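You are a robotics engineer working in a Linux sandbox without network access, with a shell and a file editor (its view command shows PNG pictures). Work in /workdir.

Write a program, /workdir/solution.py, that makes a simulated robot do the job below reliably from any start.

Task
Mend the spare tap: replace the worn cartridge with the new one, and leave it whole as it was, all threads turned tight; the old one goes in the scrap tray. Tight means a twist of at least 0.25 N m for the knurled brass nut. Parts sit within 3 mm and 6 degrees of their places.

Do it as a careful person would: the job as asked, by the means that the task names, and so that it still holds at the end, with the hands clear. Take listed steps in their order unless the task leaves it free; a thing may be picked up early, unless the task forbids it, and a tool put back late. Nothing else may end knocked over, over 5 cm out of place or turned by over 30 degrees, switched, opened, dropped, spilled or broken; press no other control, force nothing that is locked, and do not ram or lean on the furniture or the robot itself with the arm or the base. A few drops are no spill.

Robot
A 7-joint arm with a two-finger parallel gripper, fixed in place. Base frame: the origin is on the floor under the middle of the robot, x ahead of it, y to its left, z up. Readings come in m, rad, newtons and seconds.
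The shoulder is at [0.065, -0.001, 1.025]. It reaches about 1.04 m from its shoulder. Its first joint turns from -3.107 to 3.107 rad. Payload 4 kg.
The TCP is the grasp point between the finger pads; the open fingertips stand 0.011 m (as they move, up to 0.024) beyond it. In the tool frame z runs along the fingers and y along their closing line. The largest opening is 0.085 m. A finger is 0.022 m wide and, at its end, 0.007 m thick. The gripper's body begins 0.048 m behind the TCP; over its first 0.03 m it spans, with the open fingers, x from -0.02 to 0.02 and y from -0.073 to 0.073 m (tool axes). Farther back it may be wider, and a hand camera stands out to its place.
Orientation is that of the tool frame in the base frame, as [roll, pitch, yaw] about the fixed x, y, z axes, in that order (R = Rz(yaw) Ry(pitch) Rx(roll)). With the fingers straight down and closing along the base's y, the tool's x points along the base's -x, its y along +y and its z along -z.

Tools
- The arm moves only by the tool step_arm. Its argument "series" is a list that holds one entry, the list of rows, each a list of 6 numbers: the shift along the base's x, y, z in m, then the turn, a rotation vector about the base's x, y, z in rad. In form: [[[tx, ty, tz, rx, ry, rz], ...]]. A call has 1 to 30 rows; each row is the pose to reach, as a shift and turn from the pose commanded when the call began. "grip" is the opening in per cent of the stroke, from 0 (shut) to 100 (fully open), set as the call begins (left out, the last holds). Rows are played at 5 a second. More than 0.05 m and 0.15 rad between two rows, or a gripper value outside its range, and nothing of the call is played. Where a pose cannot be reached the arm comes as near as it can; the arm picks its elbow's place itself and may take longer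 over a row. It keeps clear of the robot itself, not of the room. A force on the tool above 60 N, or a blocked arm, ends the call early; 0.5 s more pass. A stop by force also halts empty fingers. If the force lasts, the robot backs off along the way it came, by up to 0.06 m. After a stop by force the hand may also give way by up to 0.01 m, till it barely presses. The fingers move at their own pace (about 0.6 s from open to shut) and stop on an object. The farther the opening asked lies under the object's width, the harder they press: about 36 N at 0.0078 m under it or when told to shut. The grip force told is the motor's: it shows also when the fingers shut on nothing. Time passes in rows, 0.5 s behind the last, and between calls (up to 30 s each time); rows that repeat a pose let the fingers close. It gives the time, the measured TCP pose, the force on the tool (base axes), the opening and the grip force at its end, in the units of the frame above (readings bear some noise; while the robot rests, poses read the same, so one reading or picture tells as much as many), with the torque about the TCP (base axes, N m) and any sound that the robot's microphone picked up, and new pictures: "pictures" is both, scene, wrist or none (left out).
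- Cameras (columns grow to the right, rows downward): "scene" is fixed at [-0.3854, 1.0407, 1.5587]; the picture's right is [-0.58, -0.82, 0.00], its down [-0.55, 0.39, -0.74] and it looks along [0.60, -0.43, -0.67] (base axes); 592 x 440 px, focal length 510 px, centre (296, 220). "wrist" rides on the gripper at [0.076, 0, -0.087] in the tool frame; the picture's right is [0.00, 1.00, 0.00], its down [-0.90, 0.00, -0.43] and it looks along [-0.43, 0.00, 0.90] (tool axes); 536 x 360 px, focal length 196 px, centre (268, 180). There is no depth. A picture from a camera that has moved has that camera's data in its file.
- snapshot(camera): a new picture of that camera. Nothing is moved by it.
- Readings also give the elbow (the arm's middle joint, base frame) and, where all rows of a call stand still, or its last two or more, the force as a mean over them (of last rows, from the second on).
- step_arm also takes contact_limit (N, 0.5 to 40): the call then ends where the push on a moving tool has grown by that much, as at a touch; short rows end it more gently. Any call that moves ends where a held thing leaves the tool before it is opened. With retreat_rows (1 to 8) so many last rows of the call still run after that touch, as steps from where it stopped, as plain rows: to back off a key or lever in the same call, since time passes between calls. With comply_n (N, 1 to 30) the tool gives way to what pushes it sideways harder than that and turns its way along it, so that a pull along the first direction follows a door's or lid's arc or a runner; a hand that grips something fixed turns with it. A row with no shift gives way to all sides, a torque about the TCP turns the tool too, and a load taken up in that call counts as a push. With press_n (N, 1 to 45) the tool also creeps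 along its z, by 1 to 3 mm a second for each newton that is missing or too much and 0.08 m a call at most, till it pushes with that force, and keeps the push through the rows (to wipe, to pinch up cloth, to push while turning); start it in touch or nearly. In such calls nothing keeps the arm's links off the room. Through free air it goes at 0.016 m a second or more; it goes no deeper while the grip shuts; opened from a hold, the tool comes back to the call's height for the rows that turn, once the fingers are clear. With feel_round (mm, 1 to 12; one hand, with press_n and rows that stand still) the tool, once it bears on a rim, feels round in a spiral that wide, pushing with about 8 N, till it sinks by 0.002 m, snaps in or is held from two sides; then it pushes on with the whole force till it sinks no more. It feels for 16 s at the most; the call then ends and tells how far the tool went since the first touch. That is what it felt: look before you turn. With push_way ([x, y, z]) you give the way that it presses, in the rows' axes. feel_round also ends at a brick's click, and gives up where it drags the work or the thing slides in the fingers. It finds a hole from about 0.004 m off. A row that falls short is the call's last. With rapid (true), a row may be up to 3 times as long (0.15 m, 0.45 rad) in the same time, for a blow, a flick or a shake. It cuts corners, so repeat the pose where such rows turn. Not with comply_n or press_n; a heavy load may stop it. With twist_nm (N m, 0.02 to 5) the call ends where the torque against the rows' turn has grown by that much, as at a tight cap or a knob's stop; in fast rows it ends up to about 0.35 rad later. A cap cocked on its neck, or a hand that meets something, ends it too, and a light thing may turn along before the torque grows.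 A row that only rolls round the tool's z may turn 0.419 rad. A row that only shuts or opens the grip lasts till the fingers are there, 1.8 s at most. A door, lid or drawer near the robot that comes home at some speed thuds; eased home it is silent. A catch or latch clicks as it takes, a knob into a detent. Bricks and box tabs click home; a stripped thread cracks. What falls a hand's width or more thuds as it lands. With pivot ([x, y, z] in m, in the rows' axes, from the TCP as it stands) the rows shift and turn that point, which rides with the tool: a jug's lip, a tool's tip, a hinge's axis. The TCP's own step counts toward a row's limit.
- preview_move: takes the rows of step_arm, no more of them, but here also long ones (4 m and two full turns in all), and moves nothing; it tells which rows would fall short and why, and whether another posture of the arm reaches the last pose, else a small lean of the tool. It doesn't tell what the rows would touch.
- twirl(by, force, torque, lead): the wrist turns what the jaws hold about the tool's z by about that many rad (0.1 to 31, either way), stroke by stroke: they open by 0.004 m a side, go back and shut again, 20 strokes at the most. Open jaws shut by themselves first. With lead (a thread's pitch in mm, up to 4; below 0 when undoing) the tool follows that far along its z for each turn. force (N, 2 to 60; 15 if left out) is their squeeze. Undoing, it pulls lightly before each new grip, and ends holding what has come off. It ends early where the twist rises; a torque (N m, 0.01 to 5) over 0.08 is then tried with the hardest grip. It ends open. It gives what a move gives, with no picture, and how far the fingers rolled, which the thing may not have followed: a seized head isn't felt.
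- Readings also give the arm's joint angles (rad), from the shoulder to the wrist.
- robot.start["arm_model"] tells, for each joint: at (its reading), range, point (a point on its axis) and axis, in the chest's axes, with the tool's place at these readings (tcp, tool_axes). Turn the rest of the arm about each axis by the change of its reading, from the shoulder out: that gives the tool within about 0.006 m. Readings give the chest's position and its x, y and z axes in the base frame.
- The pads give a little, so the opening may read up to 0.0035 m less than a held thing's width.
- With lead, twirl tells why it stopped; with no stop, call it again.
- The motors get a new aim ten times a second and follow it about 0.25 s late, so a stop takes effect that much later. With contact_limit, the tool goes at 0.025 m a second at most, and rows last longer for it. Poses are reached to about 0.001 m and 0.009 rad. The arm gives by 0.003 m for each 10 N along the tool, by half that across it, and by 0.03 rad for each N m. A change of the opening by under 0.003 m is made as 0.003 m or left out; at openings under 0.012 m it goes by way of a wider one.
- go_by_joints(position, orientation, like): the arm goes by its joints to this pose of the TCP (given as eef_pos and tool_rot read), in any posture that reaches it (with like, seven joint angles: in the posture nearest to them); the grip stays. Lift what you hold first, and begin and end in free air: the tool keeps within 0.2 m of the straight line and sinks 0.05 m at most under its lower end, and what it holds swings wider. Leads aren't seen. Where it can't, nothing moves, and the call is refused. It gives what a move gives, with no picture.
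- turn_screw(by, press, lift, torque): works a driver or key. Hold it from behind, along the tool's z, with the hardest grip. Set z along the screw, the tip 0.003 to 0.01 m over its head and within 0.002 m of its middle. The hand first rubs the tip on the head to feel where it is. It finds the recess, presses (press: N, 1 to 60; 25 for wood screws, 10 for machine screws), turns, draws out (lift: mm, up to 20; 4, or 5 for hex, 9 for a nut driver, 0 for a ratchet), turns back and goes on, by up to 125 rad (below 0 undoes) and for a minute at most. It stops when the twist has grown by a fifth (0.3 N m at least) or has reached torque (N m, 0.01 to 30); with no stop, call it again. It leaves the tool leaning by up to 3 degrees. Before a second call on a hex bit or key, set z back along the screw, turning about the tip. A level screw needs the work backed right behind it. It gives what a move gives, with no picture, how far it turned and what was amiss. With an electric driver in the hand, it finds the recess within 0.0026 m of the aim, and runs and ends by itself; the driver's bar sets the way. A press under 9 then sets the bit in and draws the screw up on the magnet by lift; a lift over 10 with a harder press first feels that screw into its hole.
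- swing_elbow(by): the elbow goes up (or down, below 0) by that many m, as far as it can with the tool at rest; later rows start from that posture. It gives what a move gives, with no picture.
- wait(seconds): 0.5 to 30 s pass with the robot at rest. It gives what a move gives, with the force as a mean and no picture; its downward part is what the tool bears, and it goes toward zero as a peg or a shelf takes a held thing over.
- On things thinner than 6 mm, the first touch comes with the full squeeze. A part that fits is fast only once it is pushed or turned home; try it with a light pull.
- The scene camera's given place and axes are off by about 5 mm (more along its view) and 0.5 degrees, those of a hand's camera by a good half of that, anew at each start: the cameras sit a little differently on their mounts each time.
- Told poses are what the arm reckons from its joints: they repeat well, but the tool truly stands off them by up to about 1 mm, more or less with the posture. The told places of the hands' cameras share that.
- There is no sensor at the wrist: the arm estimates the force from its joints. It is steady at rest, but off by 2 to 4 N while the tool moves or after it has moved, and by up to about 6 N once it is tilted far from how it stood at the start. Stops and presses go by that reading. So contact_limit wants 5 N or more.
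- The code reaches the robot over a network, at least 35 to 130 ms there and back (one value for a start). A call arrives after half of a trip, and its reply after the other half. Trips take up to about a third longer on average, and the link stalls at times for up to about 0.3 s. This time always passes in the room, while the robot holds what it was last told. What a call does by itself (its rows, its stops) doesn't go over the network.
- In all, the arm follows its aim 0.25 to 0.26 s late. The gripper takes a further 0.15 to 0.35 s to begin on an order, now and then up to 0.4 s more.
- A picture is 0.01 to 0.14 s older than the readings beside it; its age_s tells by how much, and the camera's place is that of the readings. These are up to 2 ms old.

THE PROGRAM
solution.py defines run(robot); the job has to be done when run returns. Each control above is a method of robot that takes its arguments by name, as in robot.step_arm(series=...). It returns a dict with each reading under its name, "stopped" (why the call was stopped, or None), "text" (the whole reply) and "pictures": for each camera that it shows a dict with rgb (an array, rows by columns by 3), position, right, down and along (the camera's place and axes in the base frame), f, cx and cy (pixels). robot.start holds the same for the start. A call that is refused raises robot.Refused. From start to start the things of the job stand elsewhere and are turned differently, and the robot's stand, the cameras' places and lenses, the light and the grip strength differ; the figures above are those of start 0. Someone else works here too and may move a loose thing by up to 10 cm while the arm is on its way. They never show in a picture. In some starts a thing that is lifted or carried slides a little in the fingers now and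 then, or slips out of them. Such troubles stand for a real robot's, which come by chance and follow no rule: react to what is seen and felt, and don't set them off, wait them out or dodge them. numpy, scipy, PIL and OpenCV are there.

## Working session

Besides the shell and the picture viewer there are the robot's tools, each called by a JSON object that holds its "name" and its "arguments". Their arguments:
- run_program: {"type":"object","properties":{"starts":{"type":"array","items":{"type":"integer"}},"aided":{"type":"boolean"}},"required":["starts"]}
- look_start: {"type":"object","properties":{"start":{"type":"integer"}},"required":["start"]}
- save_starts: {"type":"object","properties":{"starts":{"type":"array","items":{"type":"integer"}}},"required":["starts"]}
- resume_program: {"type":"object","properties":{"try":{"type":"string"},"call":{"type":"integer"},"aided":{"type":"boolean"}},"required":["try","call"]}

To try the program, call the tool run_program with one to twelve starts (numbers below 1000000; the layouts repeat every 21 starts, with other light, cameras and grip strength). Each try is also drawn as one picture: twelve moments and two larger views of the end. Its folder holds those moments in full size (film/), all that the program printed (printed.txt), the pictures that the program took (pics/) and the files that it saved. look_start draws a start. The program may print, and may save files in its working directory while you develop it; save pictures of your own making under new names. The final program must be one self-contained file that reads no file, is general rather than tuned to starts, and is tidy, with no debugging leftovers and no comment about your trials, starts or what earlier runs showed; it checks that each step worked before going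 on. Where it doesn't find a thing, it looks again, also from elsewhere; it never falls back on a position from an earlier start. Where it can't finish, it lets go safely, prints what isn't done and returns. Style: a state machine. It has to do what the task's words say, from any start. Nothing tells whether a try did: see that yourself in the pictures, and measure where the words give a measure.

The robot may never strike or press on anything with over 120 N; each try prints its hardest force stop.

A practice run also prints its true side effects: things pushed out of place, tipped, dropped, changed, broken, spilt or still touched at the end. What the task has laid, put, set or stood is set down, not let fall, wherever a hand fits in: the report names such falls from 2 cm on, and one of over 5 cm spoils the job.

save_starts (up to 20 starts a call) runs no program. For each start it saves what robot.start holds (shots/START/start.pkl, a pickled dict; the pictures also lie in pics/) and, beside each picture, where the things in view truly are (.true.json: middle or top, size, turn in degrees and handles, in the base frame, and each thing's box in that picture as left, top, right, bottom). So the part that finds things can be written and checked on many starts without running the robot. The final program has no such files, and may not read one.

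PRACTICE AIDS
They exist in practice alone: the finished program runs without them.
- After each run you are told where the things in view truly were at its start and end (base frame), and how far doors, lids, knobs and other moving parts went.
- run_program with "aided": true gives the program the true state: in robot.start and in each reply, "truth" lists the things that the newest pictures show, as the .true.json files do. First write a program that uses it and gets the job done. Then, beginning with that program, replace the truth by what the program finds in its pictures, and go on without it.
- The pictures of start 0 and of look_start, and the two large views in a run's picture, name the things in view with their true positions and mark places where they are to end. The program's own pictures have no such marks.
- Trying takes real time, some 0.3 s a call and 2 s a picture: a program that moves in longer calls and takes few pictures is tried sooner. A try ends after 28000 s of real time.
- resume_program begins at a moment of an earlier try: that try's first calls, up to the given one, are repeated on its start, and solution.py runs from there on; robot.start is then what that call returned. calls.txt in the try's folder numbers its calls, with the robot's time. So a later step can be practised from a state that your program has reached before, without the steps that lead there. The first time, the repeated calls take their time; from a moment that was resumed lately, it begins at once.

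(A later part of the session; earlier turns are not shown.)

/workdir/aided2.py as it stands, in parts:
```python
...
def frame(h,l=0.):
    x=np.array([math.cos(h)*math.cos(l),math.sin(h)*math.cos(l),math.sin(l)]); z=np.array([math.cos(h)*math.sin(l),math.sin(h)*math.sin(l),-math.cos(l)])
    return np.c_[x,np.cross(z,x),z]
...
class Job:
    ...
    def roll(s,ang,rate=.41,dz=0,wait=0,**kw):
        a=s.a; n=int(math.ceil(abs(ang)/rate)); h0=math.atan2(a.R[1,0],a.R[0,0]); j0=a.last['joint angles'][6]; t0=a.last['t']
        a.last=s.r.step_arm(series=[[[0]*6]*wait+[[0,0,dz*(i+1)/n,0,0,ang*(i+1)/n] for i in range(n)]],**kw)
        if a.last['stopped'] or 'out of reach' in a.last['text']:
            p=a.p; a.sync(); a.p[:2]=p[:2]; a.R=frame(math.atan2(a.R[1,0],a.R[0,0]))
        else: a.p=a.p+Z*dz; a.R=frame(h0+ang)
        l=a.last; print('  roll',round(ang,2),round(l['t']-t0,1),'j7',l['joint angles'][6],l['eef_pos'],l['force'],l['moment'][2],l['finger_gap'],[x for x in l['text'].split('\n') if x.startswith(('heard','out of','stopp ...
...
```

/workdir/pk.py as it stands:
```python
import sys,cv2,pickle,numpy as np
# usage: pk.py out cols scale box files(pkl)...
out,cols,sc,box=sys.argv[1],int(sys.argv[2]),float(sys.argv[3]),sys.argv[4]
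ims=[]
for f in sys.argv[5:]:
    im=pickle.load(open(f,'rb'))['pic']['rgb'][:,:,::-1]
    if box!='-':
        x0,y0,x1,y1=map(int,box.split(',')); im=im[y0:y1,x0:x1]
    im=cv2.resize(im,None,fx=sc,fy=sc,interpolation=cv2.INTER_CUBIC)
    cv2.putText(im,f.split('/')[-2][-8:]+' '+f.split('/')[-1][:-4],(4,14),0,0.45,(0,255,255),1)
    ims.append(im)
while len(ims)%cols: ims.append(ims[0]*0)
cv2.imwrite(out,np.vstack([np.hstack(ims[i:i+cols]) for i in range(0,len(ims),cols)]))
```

```bash
cd /workdir
cat > tmp/cal.py <<'E'
import pickle,glob,sys,numpy as np,cv2
from scipy.spatial.transform import Rotation as Rot
from scipy.optimize import least_squares
def proj(p,X,c=np.zeros(7)):
    A=np.c_[p['right'],p['down'],p['along']]; v=(X-p['position'])@A-c[:3]; v=v@Rot.from_rotvec(c[3:6]).as_matrix()
    return np.stack([p['cx']+p['f']*(1+c[6])*v[...,0]/v[...,2],p['cy']+p['f']*(1+c[6])*v[...,1]/v[...,2]],-1)
for run in sorted(glob.glob('runs/01[46]_*')):
    obs=[]
    for f in sorted(glob.glob(run+'/0[1-7]*.pkl')):
        d=pickle.load(open(f,'rb')); p=d['pic']; T={t['name']:t for t in d['truth']}
        X=np.array(T['chrome dome']['centre']); X[2]=.926; u=proj(p,X); im=p['rgb'].astype('f4')
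        yy,xx=np.mgrid[:360,:536]; r=.0085*p['f']/((X-p['position'])@p['along'])+3
        near=np.hypot(xx-u[0],yy-u[1])<r
        R,G,B=im.transpose(2,0,1); red=(R-G)*near; blue=(B-R)*near
        w=np.clip(red/np.percentile(red[near],93),0,1)+np.clip(blue/np.percentile(blue[near],93),0,1); w=np.clip((w-.2)/.5,0,1)
        c=np.array([(w*xx).sum(),(w*yy).sum()])/w.sum(); obs.append((p,c))
    def res(x): return np.r_[np.concatenate([(proj(p,x[:3],x[3:])-c)/.3 for p,c in obs]),x[3:6]/.002,x[6:9]/.005,x[9]/.01,(x[2]-.926)/.001]
    s=least_squares(res,np.r_[X,np.zeros(7)],x_scale=.001); print(run,X,np.round(s.x[:3],4),np.round(s.x[3:]*1000,1),np.round(s.fun[:2*len(obs)]*.3,1))
E
python3 tmp/cal.py; R=runs/016_start17; python3 pk.py tmp/a.png 2 1.3 - $R/01_over.pkl $R/02_mid.pkl runs/014_start1/01_over.pkl runs/016_start12/01_over.pkl
```

```text
runs/014_start1 [0.338 0.528 0.926] [0.3383 0.5284 0.9261] [ 0.6  0.1  0.5 -1.3  2.4  0.8  1.9] [-0.  -0.   0.2  0.1  0.1  0.3 -0.  -0.2 -0.1 -0.1 -0.1 -0.  -0.1 -0. ]
runs/014_start12 [0.481 0.517 0.926] [0.4803 0.5163 0.9259] [ 1.5  2.5  1.9 -0.8  3.8  0.7  3.9] [ 0.1 -0.1 -0.1  0.2  0.2  0.1 -0.2 -0.2  0.3  0.  -0.1  0.  -0.1 -0. ]
runs/016_start12 [0.481 0.517 0.926] [0.4803 0.5163 0.926 ] [ 1.6  2.4  1.2 -2.3  3.4  1.3  4.8] [ 0.1 -0.  -0.1  0.1  0.3 -0.  -0.2 -0.3 -0.  -0.   0.1 -0.1 -0.   0.3]
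runs/016_start17 [0.36  0.517 0.926] [0.3586 0.5175 0.9262] [-0.1 -4.1 -0.2  5.4 -1.4 -2.  -3. ] [-0.2 -0.1  0.5  0.1  0.1 -0.1 -0.3  0.  -0.1 -0.1 -0.1  0.1  0.  -0. ]
```

View /workdir/tmp/a.png

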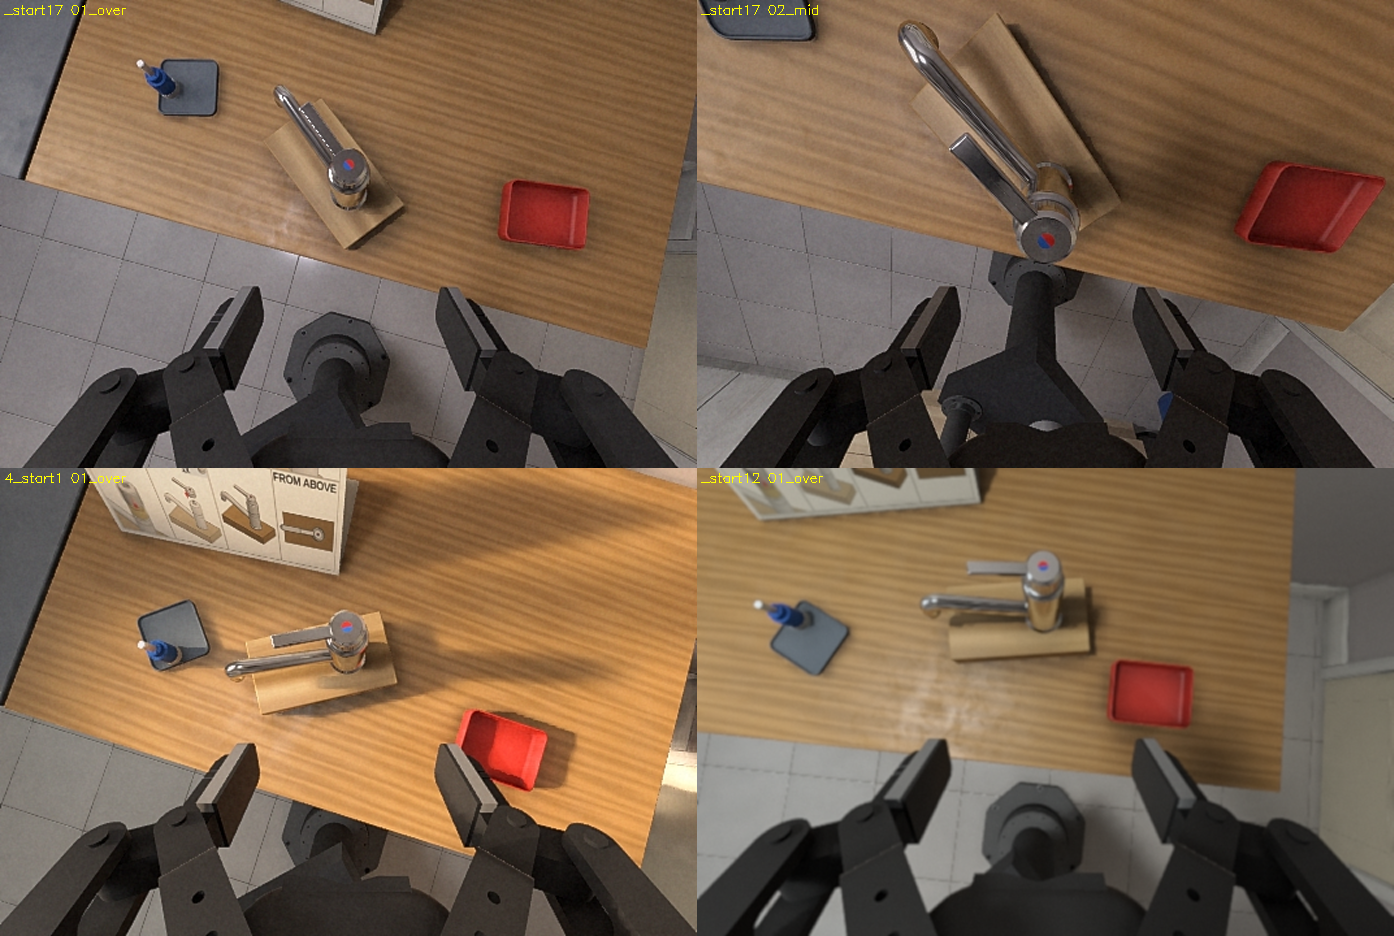

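```bash
cd /workdir
cat > tmp/prof.py <<'E'
exec(open('tmp/cal.py').read().replace('print(run','CAL[run]=s.x;(run').replace('def proj','CAL={}\ndef proj').replace('x[9]/.01','x[9]/.0001'))
pickle.dump(CAL,open('tmp/cal.pkl','wb'))
th=np.linspace(0,2*np.pi,72,endpoint=False)
def table(f,x,rs,zs):
    d=pickle.load(open(f,'rb')); p=d['pic']; im=np.sqrt(p['rgb'].astype('f4')+10)
    gx=cv2.Scharr(im,cv2.CV_32F,1,0)/32; gy=cv2.Scharr(im,cv2.CV_32F,0,1)/32
    Rr,Zz,T=np.meshgrid(rs,zs,th); P=np.stack([x[0]+Rr*np.cos(T),x[1]+Rr*np.sin(T),Zz],-1); u=proj(p,P,x[3:])
    t=np.roll(u,-1,2)-np.roll(u,1,2); t/=np.linalg.norm(t,axis=-1,keepdims=True); U=u.reshape(-1,72,2).astype('f4'); t=t.reshape(-1,72,2)
    a=cv2.remap(gx,U[...,0],U[...,1],1); b=cv2.remap(gy,U[...,0],U[...,1],1)
    n=np.linalg.norm(a*t[...,1:]-b*t[...,:1],axis=-1); e=np.linalg.norm(a*t[...,:1]+b*t[...,1:],axis=-1)
    g=np.maximum(n-e,0); return (g/(g+.6)).mean(1).reshape(len(zs),len(rs))
from scipy.ndimage import maximum_filter
rs=np.arange(.004,.036,.00025)
for name,pats,z0,z1 in [('lever',['cal*','on_lever'],.89,.935),('dome',['on_dome','done_dome','aside_lever'],.85,.92),('nut',['on_nut'],.85,.92),('washer',['on_washer','done_washer','aside_nut'],.85,.92),('new',['done_new','aside_washer'],.85,.92),('worn',['on_worn'],.85,.92),('neck',['aside_new'],.835,.885),('base',['aside_new','on_nut'],.755,.79)]:
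    zs=np.arange(z0,z1,.0005); L=[table(f,x,rs,zs) for run,x in CAL.items() for q in pats for f in glob.glob(f'{run}/*_{q}.pkl') if 'start1/' not in f or int(f.split('/')[-1][:2])<14]
    M=np.mean(L,0); pk=np.argwhere((M==maximum_filter(M,(7,5)))); pk=sorted(pk,key=lambda i:-M[tuple(i)])[:8]
    print(name,len(L),[(round(rs[j]*1000,2),round(zs[i],4),round(float(M[i,j]),2)) for i,j in pk].__repr__().replace('np.float64',''))
E
python3 tmp/prof.py; R=runs/016_start12; Q=runs/016_start17; python3 pk.py tmp/a.png 5 1.55 170,50,366,300 $R/*aside_{new,washer,nut,dome,lever}.pkl $Q/*near_new.pkl $Q/*fit_new.pkl $R/*fit_{nut,dome,lever}.pkl
```

```text
lever 20 [((6.25), (0.9265), 0.62), ((17.75), (0.926), 0.59), ((21.5), (0.9215), 0.48), ((27.5), (0.8945), 0.36), ((4.0), (0.9215), 0.32), ((13.0), (0.915), 0.31), ((27.25), (0.912), 0.3), ((7.0), (0.9025), 0.29)]
dome 6 [((5.75), (0.9145), 0.57), ((27.0), (0.896), 0.52), ((27.75), (0.8945), 0.52), ((22.75), (0.9025), 0.45), ((24.5), (0.8995), 0.43), ((10.5), (0.901), 0.4), ((6.5), (0.903), 0.37), ((19.5), (0.907), 0.36)]
nut 4 [((5.75), (0.9145), 0.68), ((23.0), (0.8905), 0.62), ((12.25), (0.89), 0.59), ((26.75), (0.8615), 0.47), ((26.0), (0.867), 0.4), ((6.5), (0.8945), 0.36), ((27.75), (0.873), 0.34), ((16.25), (0.9), 0.34)]
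washer 5 [((6.0), (0.9145), 0.65), ((26.25), (0.86), 0.58), ((12.25), (0.89), 0.54), ((13.25), (0.8875), 0.51), ((18.25), (0.885), 0.48), ((20.75), (0.875), 0.46), ((20.5), (0.8775), 0.45), ((6.5), (0.8945), 0.41)]
new 3 [((6.0), (0.915), 0.7), ((26.0), (0.8605), 0.62), ((19.25), (0.8765), 0.58), ((17.5), (0.882), 0.54), ((7.0), (0.8965), 0.52), ((6.5), (0.894), 0.52), ((21.5), (0.8665), 0.46), ((22.75), (0.871), 0.44)]
worn 3 [((5.75), (0.915), 0.63), ((26.0), (0.86), 0.57), ((20.0), (0.8765), 0.42), ((20.75), (0.8735), 0.41), ((23.75), (0.867), 0.39), ((17.25), (0.882), 0.38), ((17.75), (0.8665), 0.35), ((6.5), (0.8945), 0.35)]
neck 2 [((17.75), (0.869), 0.75), ((18.25), (0.8805), 0.74), ((19.5), (0.875), 0.71), ((17.5), (0.848), 0.69), ((17.0), (0.851), 0.68), ((18.5), (0.885), 0.68), ((21.0), (0.8695), 0.67), ((19.0), (0.8595), 0.65)]
base 6 [((4.75), (0.767), 0.28), ((7.25), (0.755), 0.27), ((31.0), (0.7865), 0.27), ((4.0), (0.761), 0.26), ((5.5), (0.755), 0.25), ((6.75), (0.79), 0.24), ((27.0), (0.79), 0.23), ((4.0), (0.777), 0.22)]
```

View /workdir/tmp/a.png

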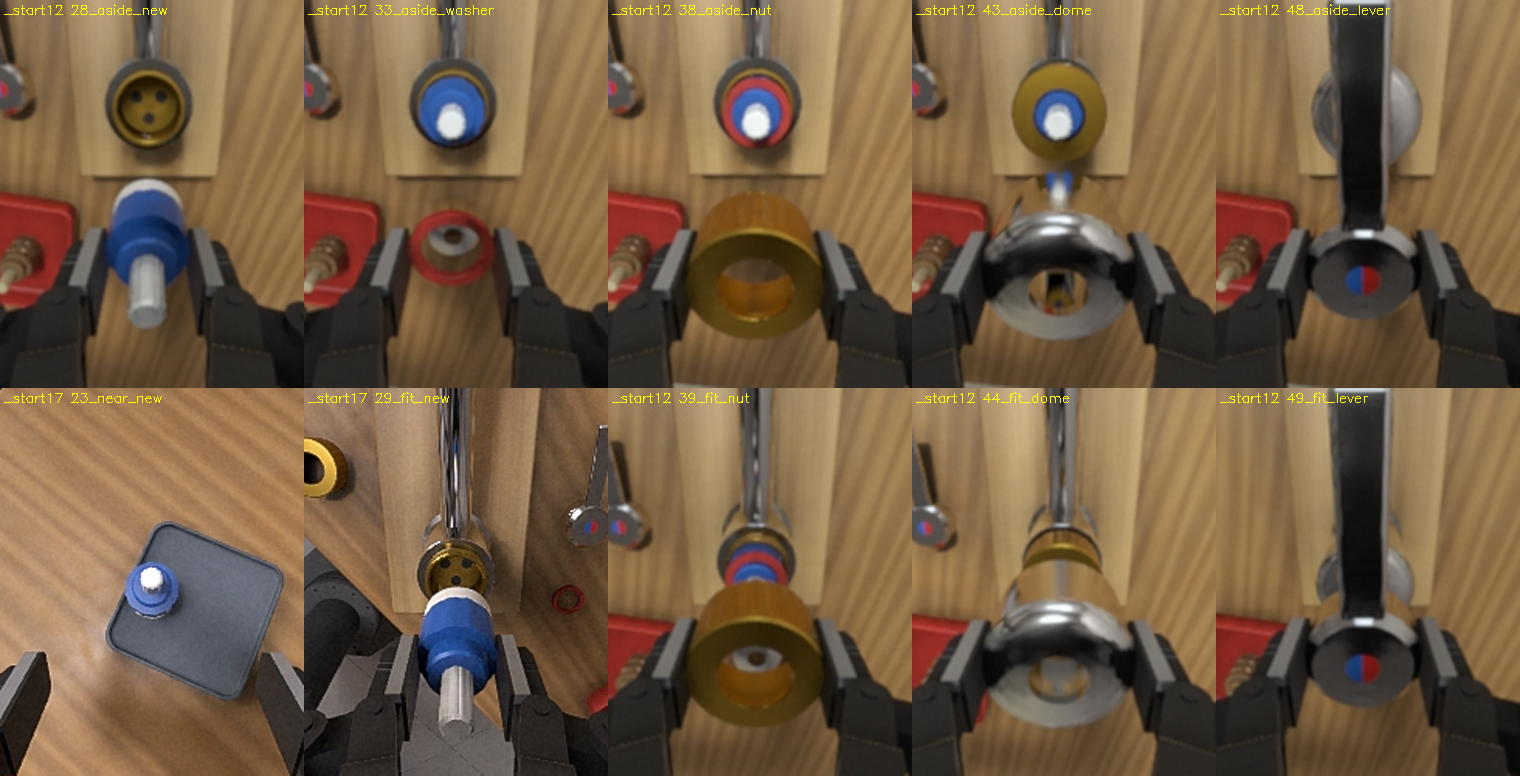

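```bash
cd /workdir; cat > tmp/lines.py <<'E'
import pickle,glob,numpy as np,cv2
from scipy.spatial.transform import Rotation as Rot
exec(open('tmp/cal.py').read().split('for run in')[0]); CAL=pickle.load(open('tmp/cal.pkl','rb'))
V=[]
for run,x in CAL.items():
    for f in sorted(glob.glob(run+'/0[1-7]*.pkl')):
        d=pickle.load(open(f,'rb')); p=d['pic']; im=np.sqrt(p['rgb'].astype('f4')+10); y=np.radians([t for t in d['truth'] if t['name']=='spare tap'][0]['yaw']+180)
        V.append((p,x,y,cv2.Scharr(im,cv2.CV_32F,1,0)/32,cv2.Scharr(im,cv2.CV_32F,0,1)/32))
def sc(A,B):
    A=np.array(A).reshape(-1,3);B=np.array(B).reshape(-1,3); t=np.linspace(0,1,14)[None,:,None]; P=A[:,None]*(1-t)+B[:,None]*t; out=0
    for p,x,y,gx,gy in V:
        u=proj(p,P@Rot.from_rotvec([0,0,y]).as_matrix().T+[x[0],x[1],0],x[3:]).astype('f4'); d=u[:,-1]-u[:,0]; d/=np.linalg.norm(d,axis=1,keepdims=True); d=d[:,None]
        a=cv2.remap(gx,u[...,0],u[...,1],1); b=cv2.remap(gy,u[...,0],u[...,1],1)
        g=np.maximum(np.linalg.norm(a*d[...,1:]-b*d[...,:1],axis=-1)-np.linalg.norm(a*d[...,:1]+b*d[...,1:],axis=-1),0); out=out+(g/(g+.6)).mean(1)
    return out/len(V)
import itertools
def best(name,grids,fn,n=3):
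    G=list(itertools.product(*grids)); L=[fn(*g) for g in G]; s=sum(sc([l[k][0] for l in L],[l[k][1] for l in L]) for k in range(len(L[0])))/len(L[0])
    print(name,[(np.round(G[i],4).tolist(),round(float(s[i]),2)) for i in np.argsort(-s)[:n]])
ar=np.arange
best('handle',[ar(.005,.011,.00025),ar(.918,.93,.001),ar(.925,.94,.001)],lambda w,a,b:[([.025,s*w,a],[.08,s*w,b]) for s in(1,-1)])
best('tip',[ar(.078,.092,.0005),ar(.925,.94,.001)],lambda x,z:[([x,-.006,z],[x,.006,z])])
best('board',[ar(.04,.07,.001),ar(.755,.785,.001)],lambda w,z:[([-.04,s*w,z],[.13,s*w,z]) for s in(1,-1)])
best('back',[ar(-.09,-.04,.001),ar(.755,.785,.001)],lambda x,z:[([x,-.045,z],[x,.045,z])])
best('front',[ar(.12,.19,.001),ar(.755,.785,.001)],lambda x,z:[([x,-.045,z],[x,.045,z])])
best('spout',[ar(.008,.015,.0005),ar(.79,.84,.003),ar(.81,.87,.003)],lambda w,a,b:[([.04,s*w,a],[.14,s*w,b]) for s in(1,-1)])
E
python3 tmp/lines.py
```

```text
handle [([0.006, 0.924, 0.933], 0.63), ([0.006, 0.924, 0.934], 0.63), ([0.006, 0.925, 0.932], 0.63)]
tip [([0.0835, 0.934], 0.49), ([0.083, 0.934], 0.48), ([0.0835, 0.933], 0.47)]
board [([0.064, 0.776], 0.5), ([0.064, 0.777], 0.5), ([0.063, 0.78], 0.5)]
back [([-0.075, 0.775], 0.46), ([-0.075, 0.776], 0.46), ([-0.075, 0.774], 0.46)]
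front [([0.161, 0.783], 0.2), ([0.161, 0.782], 0.2), ([0.162, 0.781], 0.2)]
spout [([0.011, 0.823, 0.858], 0.48), ([0.01, 0.826, 0.861], 0.48), ([0.0095, 0.826, 0.864], 0.48)]
```

```bash
cd /workdir; cat lib0.py; cat aided2.py; ls; ls runs; nproc
```

```text
import numpy as np, cv2, pickle, math
from scipy.spatial.transform import Rotation as Rot

def down(yaw):
    """tool frame, fingers down, tool x (camera side) pointing along heading yaw"""
    c, s = math.cos(yaw), math.sin(yaw)
    return np.array([[c, s, 0], [s, -c, 0], [0, 0, -1.0]])

class Arm:
    def __init__(s, robot):
        s.r = robot; s.last = robot.start; s.sync(); s.n = 0
    def sync(s):
        s.p = np.array(s.last['eef_pos'], float)
        s.R = Rot.from_euler('xyz', s.last['tool_rot']).as_matrix()
    def log(s, tag=''):
        r = s.last
        print(tag, 't', r['t'], 'p', r['eef_pos'], 'rot', r['tool_rot'], 'F', r['force'], 'M', r['moment'], 'gap', r['finger_gap'], r['finger_force'], 'j7', r['joint angles'][6], 'STOP' if r['stopped'] else '', r['stopped'] or '')
        extra=[l for l in r['text'].split('\n') if not l.startswith(('joints allow','t:','eef_pos','tool_rot','force:','moment','finger_','joint a','elbow','chest'))]
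        if extra: print('     ',extra)
    def move(s, p=None, R=None, step=0.04, rstep=0.14, hold=0, tag='', **kw):
        p = s.p if p is None else np.array(p, float); R = s.R if R is None else R
        while True:
            d = p - s.p; w = Rot.from_matrix(R @ s.R.T).as_rotvec()
            n = max(1, int(math.ceil(max(np.linalg.norm(d) / step, np.linalg.norm(w) / rstep))))
            m = min(n, 30 - hold)
            rows = [list(np.r_[d, w] * (i + 1) / n) for i in range(m)]
            k = dict(kw)
            if m == n: rows += [rows[-1]] * hold
            else: k.pop('pictures', None)
            s.last = s.r.step_arm(series=[rows], **k)
            if s.last['stopped'] or 'out of reach' in s.last['text']:
                p0, R0 = s.p, s.R; s.sync()
                if 'lies on the row' in s.last['text'] and np.linalg.norm(d) > 0: s.p = p0 + d * ((s.p - p0) @ d) / (d @ d); s.R = R0
                break
            s.p = s.p + d * m / n; s.R = Rot.from_rotvec(w * m / n).as_matrix() @ s.R
            if m == n: break
        s.log(tag)
        return s.last
    def settle(s):
        p, R = s.p, s.R; s.sync(); s.move(p, R, hold=1, tag='settle')
    def jump(s, p, R):
        az = math.atan2(p[1], p[0] - .06); hd = math.atan2(R[1, 0], R[0, 0])
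        j7 = (hd - az + math.pi) % (2 * math.pi) - math.pi
        s.last = s.r.go_by_joints(position=list(map(float, p)), orientation=list(Rot.from_matrix(R).as_euler('xyz')), like=[az, .6, 0, 1.2, 0, 1.3, j7])
        s.sync(); s.log('jump'); print(s.last['joint angles'], s.last['elbow'])
    def grip(s, gap, tag='grip', **kw):
        s.last = s.r.step_arm(series=[[[0]*6]], grip=float(np.clip(gap/0.085*100,0,100)), **kw); s.log(tag); return s.last
    def snap(s, name, cam='wrist'):
        r = s.r.snapshot(camera=cam); pic = r['pictures'][cam]
        pickle.dump(dict(pic=pic, pos=s.last['eef_pos'], rot=s.last['tool_rot'], gap=s.last['finger_gap'], truth=r.get('truth')), open(f'{name}.pkl', 'wb'))
        cv2.imwrite(f'v_{name}.png', pic['rgb'][:, :, ::-1])
        return pic
    def look(s, target, direction, dist, side, off=0.0):
        """camera at dist from target, looking along direction; side = approx tool x; off = target's angle above the optical axis"""
        z = np.array(direction, float); z /= np.linalg.norm(z)
        x = np.array(side, float); x -= z * (x @ z); x /= np.linalg.norm(x)
        C = np.c_[x, np.cross(z, x), z]
        R = C @ Rot.from_rotvec([0, math.atan2(.43, .9) - off, 0]).as_matrix()
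        cam = np.array(target) - z * dist
        return cam - R @ np.array([.076, 0, -.087]), R
def things(r): return {t['name']: t for t in r['truth']} if isinstance(r['truth'], list) else r['truth']
def tr(a,*names):
    r=a.r.snapshot(camera='wrist')
    for t in r['truth']:
        if any(n in t['name'] for n in names): print('   T',t['name'],t['centre'],t['size'],t['yaw'],t['tilt'],t['foot_top_z'])
    return things(r)
Z=np.array([0,0,1.])
exec(open('/workdir/lib0.py').read())
S=np.array([0.06,0,1.025])
def frame(h,l=0.):
    x=np.array([math.cos(h)*math.cos(l),math.sin(h)*math.cos(l),math.sin(l)]); z=np.array([math.cos(h)*math.sin(l),math.sin(h)*math.sin(l),-math.cos(l)])
    return np.c_[x,np.cross(z,x),z]
def az(p): return math.atan2(p[1],p[0]-.06)
def rad(p): return math.hypot(p[1],p[0]-.06)
def at(p,z): return np.array([p[0],p[1],z])
def pull(p,r):
    k=min(1,r/rad(p)); return np.array([.06+(p[0]-.06)*k,p[1]*k,p[2]])
NM=dict(lever='tap lever',dome='chrome dome',nut='knurled brass nut',washer='red washer',worn='worn cartridge',new='new cartridge')
GZ=dict(lever=.926,dome=.895,nut=.886,washer=.9055,worn=.897,new=.897); FOOT=dict(lever=.901,dome=.858,nut=.861,washer=.882,worn=.844,new=.844)
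W=dict(lever=.044,dome=.056,nut=.049,washer=.036,worn=.035,new=.035)
class Job:
    def __init__(s,robot):
        s.r=robot; s.a=Arm(robot); s.T=things(robot.start); s.n=0; s.T0=dict(s.T); a=s.a
        def log(tag=''):
            t=a.last['text']; x=[l for l in t.split('\n') if l.startswith(('heard','out of','stopped')) and 'as much as was asked' not in l]
            if x or tag: print(' ',tag,a.last['t'],a.last['eef_pos'],a.last['finger_gap'],a.last['finger_force'],x)
        a.log=log
    def see(s,tag,cam='wrist'):
        r=s.r.snapshot(camera=cam); s.n+=1; T=things(r); s.T.update(T); l=s.a.last
        pickle.dump(dict(pic=r['pictures'][cam],pos=l['eef_pos'],rot=l['tool_rot'],gap=l['finger_gap'],truth=r['truth']),open(f'{s.n:02d}_{tag}.pkl','wb'))
        for k,t in T.items():
            if k in('spare tap','scrap','spares insert','tap leaflet'):
                c=t.get('centre',t.get('top'))
                if k in s.T0 and np.linalg.norm(np.subtract(c,s.T0[k].get('centre',s.T0[k].get('top'))))>.0025: print('MOVED',tag,k,s.T0[k].get('centre',s.T0[k].get('top')),s.T0[k]['yaw'],c,t['yaw'])
                s.T0[k]=t
        return T
    def axis(s):
        t=s.T['spare tap']; y=math.radians(t['yaw']); s.h=y+math.pi
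        return np.array([t['centre'][0]+.0535*math.cos(y),t['centre'][1]+.0535*math.sin(y),0])
    def pos(s,k):
        t=s.T[NM[k]]; c=np.array(t['centre'])
        if k=='lever': y=math.radians(t['yaw']); c[:2]+=.032*np.array([math.cos(y),math.sin(y)])
        return c
    def go(s,p,h,**kw):
        a=s.a; H=.97
        if np.linalg.norm(a.p[:2]-p[:2])>.03:
            if a.p[2]<.83: a.move(at(a.p,.83))
            a.move(pull(at(a.p,H),.675)); a.move(pull(at(p,H),.675),frame(h))
            if p[2]<.83: a.move(at(p,.83))
        a.move(p,frame(h),hold=1,**kw)
    def settle(s):
        a=s.a; p,R=a.p,a.R; a.sync(); a.move(p,R,hold=1)
    def hand(s,k,tag):
        s.see(f'{tag}_{k}'); d=s.pos(k)-np.array(s.a.last['eef_pos']); t=s.T[NM[k]]
        print('HAND',tag,k,np.round(s.a.R.T@d*1000,1),'tilt',t['tilt'],'yaw',t['yaw'],'gap',s.a.last['finger_gap'],s.a.last['finger_force'])
        if s.a.last['finger_gap']<W[k]-.002:
            s.a.grip(.085); s.r.wait(seconds=1); s.see('lost','scene'); s.see('lost'); print('LOST',s.T[NM[k]]); raise SystemExit
    def spot(s,taken,c):
        pic=s.r.start['pictures']['scene']; xs=np.arange(-.3,.9,.005); ys=np.arange(-.1,.9,.005); X,Y=np.meshgrid(xs,ys); P=np.stack([X,Y,X*0+.74],-1)
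        free=np.zeros(X.shape,bool)
        for p in s.maps:
            v=P-p['position']; w=np.maximum(v@p['along'],1e-3)
            im=cv2.remap(p['rgb'],(p['cx']+p['f']*(v@p['right'])/w).astype('f4'),(p['cy']+p['f']*(v@p['down'])/w).astype('f4'),cv2.INTER_LINEAR)
            hsv=cv2.cvtColor(im,cv2.COLOR_RGB2HSV); free|=(hsv[...,0]>9)&(hsv[...,0]<24)&(hsv[...,1]>90)&(hsv[...,2]>40)
        free=cv2.morphologyEx(free.astype('u1'),cv2.MORPH_CLOSE,np.ones((3,3)))>0
        u=(X-c[0])*math.cos(s.h)+(Y-c[1])*math.sin(s.h); v=-(X-c[0])*math.sin(s.h)+(Y-c[1])*math.cos(s.h)
        free&=~((u>-.075)&(u<.181)&(abs(v)<.065))
        for k in ('scrap','new cartridge'):
            t=s.T[k]; q=t.get('centre',t.get('top')); free&=np.hypot(X-q[0],Y-q[1])>(.075 if k=='scrap' else .03)
        for q,k in taken:
            free&=np.hypot(X-q[0],Y-q[1])>.028
            if k=='lever': free&=np.hypot(X-q[0]-.06*math.cos(s.h),Y-q[1]-.06*math.sin(s.h))>.03
        D=cv2.distanceTransform(free.astype('u1'),cv2.DIST_L2,5)*.005
        tall=np.hypot(u-np.clip(u,0,.17),v)
        sc=np.minimum(D,.065)-.03*np.hypot(X-c[0],Y-c[1])-9*(np.hypot(X-.06,Y)>.70)-9*(tall<.115)
        if not taken: sc-=9*(np.roll(D,(-round(.06*math.sin(s.h)/.005),-round(.06*math.cos(s.h)/.005)),(0,1))<.03)
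        i=np.unravel_index(sc.argmax(),sc.shape); print('spot',P[i],D[i]); return P[i]
    def roll(s,ang,rate=.41,dz=0,wait=0,**kw):
        a=s.a; n=int(math.ceil(abs(ang)/rate)); h0=math.atan2(a.R[1,0],a.R[0,0]); j0=a.last['joint angles'][6]; t0=a.last['t']
        a.last=s.r.step_arm(series=[[[0]*6]*wait+[[0,0,dz*(i+1)/n,0,0,ang*(i+1)/n] for i in range(n)]],**kw)
        if a.last['stopped'] or 'out of reach' in a.last['text']:
            p=a.p; a.sync(); a.p[:2]=p[:2]; a.R=frame(math.atan2(a.R[1,0],a.R[0,0]))
        else: a.p=a.p+Z*dz; a.R=frame(h0+ang)
        l=a.last; print('  roll',round(ang,2),round(l['t']-t0,1),'j7',l['joint angles'][6],l['eef_pos'],l['force'],l['moment'][2],l['finger_gap'],[x for x in l['text'].split('\n') if x.startswith(('heard','out of','stopped'))])
    def nut(s):
        T=things(s.r.snapshot(camera='wrist')); n=T['knurled brass nut']; print('   nut',n['centre'],n['yaw'],n['tilt'],'tap',T['spare tap']['centre'],T['spare tap']['yaw'])
    def unscrew(s,c):
        a=s.a; z=a.p[2]
        for i in range(8):
            s.roll(-2.8-a.last['joint angles'][6],wait=3,grip=.060/.00085); a.grip(0,tag='')
            s.roll(5.6,dz=.0013); z+=.0013; s.nut()
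            if i>=3:
                z0=a.last['eef_pos'][2]; a.move(a.p+Z*.003,hold=1); print('  pull',a.last['eef_pos'][2]-z0,a.last['force'])
                if a.last['eef_pos'][2]-z0>.002 and a.last['force'][2]>-5: break
                a.move(a.p-Z*.003)
        a.move(a.p+Z*.06,contact_limit=8); s.roll(s.h-az(c)-2.8)
    def screw(s,c):
        a=s.a; tot=0
        a.move(a.p-Z*.0008)
        for i in range(8):
            if i: s.roll(2.8-a.last['joint angles'][6],wait=3,grip=.060/.00085); a.grip(0,tag='')
            ang=-2.8-a.last['joint angles'][6]
            s.roll(ang,rate=.41 if tot<16 else .2,dz=ang*.0015/6.283,twist_nm=.25); tot-=ang; s.nut()
            if a.last['stopped']: break
        a.grip(.06,tag=''); s.roll(-a.last['joint angles'][6]+s.h-az(c)); a.grip(0,tag='')
        s.roll(-.6,rate=.03,twist_nm=.33); s.nut(); a.move(hold=2); print(a.last['moment'])
        a.grip(.06,tag=''); a.move(hold=2); print(a.last['moment'])
        a.last=s.r.twirl(by=.5,force=60,lead=1.5,torque=.33); a.log('twirl'); a.sync(); s.nut(); a.move(at(c,.945))
    def run(s):
        a=s.a; c=s.axis(); A=az(c)
        a.jump(np.array([.06+.47*math.cos(A),.47*math.sin(A),1.10]),frame(A,.5))
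        s.maps=[s.r.start['pictures']['scene'],s.r.snapshot(camera='wrist')['pictures']['wrist']]; s.see('over'); c=s.axis()
        a.move(pull(at(c,1.0),.62),frame(A)); s.see('mid'); c=s.axis()
        for i,d in enumerate((-2.2,-.7,.8,2.3)):
            a.move(at(c,.965),frame(A+d),hold=1); s.see(f'cal{i}'); c=s.axis()
        spots={}
        for k in ('lever','dome','nut','washer','worn'):
            s.go(at(c,.96 if k=='lever' else .94),s.h,grip=100); s.see('on_'+k); c=s.axis()
            a.move(at(c,GZ[k]+.02),grip=min(100,(W[k]+.018)/.00085)); s.settle(); a.move(at(c,GZ[k]),hold=1)
            if k=='nut':
                s.unscrew(c)
            else: a.grip(.033 if k=='washer' else 0)
            a.move(at(a.p,.965),hold=1); s.hand(k,'off')
            if k=='worn': P=np.array(s.T['scrap']['top']); z=.744
            else: P=s.spot([(q,n) for n,q in spots.items()],c); spots[k]=P; z=.74
            z+=GZ[k]-FOOT[k]
            s.go(at(P,z+.04),s.h); s.hand(k,'park')
            if k=='worn': P=np.array(s.T['scrap']['top']); a.move(at(P,z+.04))
            a.move(at(P,z+.01)); a.move(at(P,z-.008),contact_limit=5,step=.003); a.grip(W[k]+.016,tag=''); a.move(at(a.p,.83)); 
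        N=s.pos('new'); A2=az(N)
        for l in np.arange(0,1.3,.05):
            if np.linalg.norm(at(N,.785)-frame(A2,l)[:,2]*.31-S)<.70: break
        R=frame(A2,l); print('lean',l)
        s.go(pull(at(N,.95),.6),A2,grip=100); s.see('far_new'); a.move(at(N,.785)-R[:,2]*.09,R,hold=1); s.see('near_new')
        if np.linalg.norm(s.pos('new')-N)>.003: print('MOVED new',N,s.pos('new'))
        N=s.pos('new')
        a.move(at(N,.785)-R[:,2]*.07); a.move(at(N,.781)-R[:,2]*.008,hold=1,grip=70); a.grip(0); a.move(a.p+Z*.03,hold=1); s.hand('new','lean')
        P=s.spot([(q,n) for n,q in spots.items()],c); off=a.p-N; off[2]=0
        a.move(pull(at(a.p,.9),.7)); a.move(pull(at(a.p,.97),.66)); a.move(at(P,.97),frame(az(P),l)); off=-frame(az(P),l)[:,2]*.008
        a.move(at(P,.79)+off,hold=1); s.hand('new','leanpark'); a.move(at(P,.768)+off,contact_limit=5,step=.003); a.grip(.06,tag=''); a.move(a.p-a.R[:,2]*.06+Z*.02); spots['new']=P
        a.move(at(P,.86),frame(s.h))
        for k in ('new','washer','nut','dome','lever'):
            z=.74+GZ[k]-FOOT[k]
            s.go(at(spots[k],.84 if k=='new' else .81),s.h,grip=100); s.see('table_'+k); P=s.pos(k)
            if np.linalg.norm((P-spots[k])[:2])>.004: print('MOVED',k,spots[k],P)
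            a.move(at(P,z+.025),grip=min(100,(W[k]+(.008 if k=='washer' else .018))/.00085)); s.settle()
            if k=='washer': a.move(at(P,z-.008),contact_limit=5,step=.002)
            else: a.move(at(P,z+.0005),hold=1)
            a.grip(.033 if k=='washer' else 0); a.move(at(P,z+.04),hold=1); s.hand(k,'pick')
            s.go(at(c,.965)-frame(s.h)[:,0]*.045,s.h); s.see('aside_'+k); c=s.axis()
            a.move(at(c,.965),hold=1); s.settle(); s.hand(k,'fit'); d=s.pos(k)-np.array(a.last['eef_pos']); d[2]=0
            if np.linalg.norm(d)<.0015: d*=0
            a.move(at(c,.945 if k in('lever','dome') else .935)-d,contact_limit=8); a.move(at(c,GZ[k]-.006)-d,contact_limit=6,step=.003,tag='seat')
            if k=='nut':
                s.screw(c)
            else: a.grip(W[k]+.016,tag='')
            a.move(at(c,.965 if k=='lever' else .945),frame(s.h))
            if k in('dome','lever'):
                a.grip(.022 if k=='dome' else .014,tag=''); a.move(at(c,.915),contact_limit=5,step=.003,tag='top')
                for n in (15,21,27,33):
                    a.move(hold=8,press_n=n,tag=f'press{n}')
                    if 'snap' in a.last['text']: break
                a.sync(); a.move(a.p+Z*.025); s.settle()
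            a.move(at(c,.965 if k=='lever' else .945),grip=100,hold=2); s.see('done_'+k); print('DONE',k,np.round(s.pos(k)-c,4),s.T[NM[k]]['foot_top_z'],s.T[NM[k]]['yaw']-s.T['spare tap']['yaw'])
        a.move(pull(at(c,1.05),.5))
def run(robot):
    try: Job(robot).run()
    except SystemExit: pass
aided1.py
aided2.py
lib0.py
mont.py
pics
pk.py
pl.sh
runs
shots
solution.py
start0
tmp
003_start0
004_start5
005_start5
006_start5
007_start5
008_start5
009_start5
010_start5
011_start5
012_start5
013_start5
014_start1
014_start12
015_start1
016_start12
016_start17
2
```

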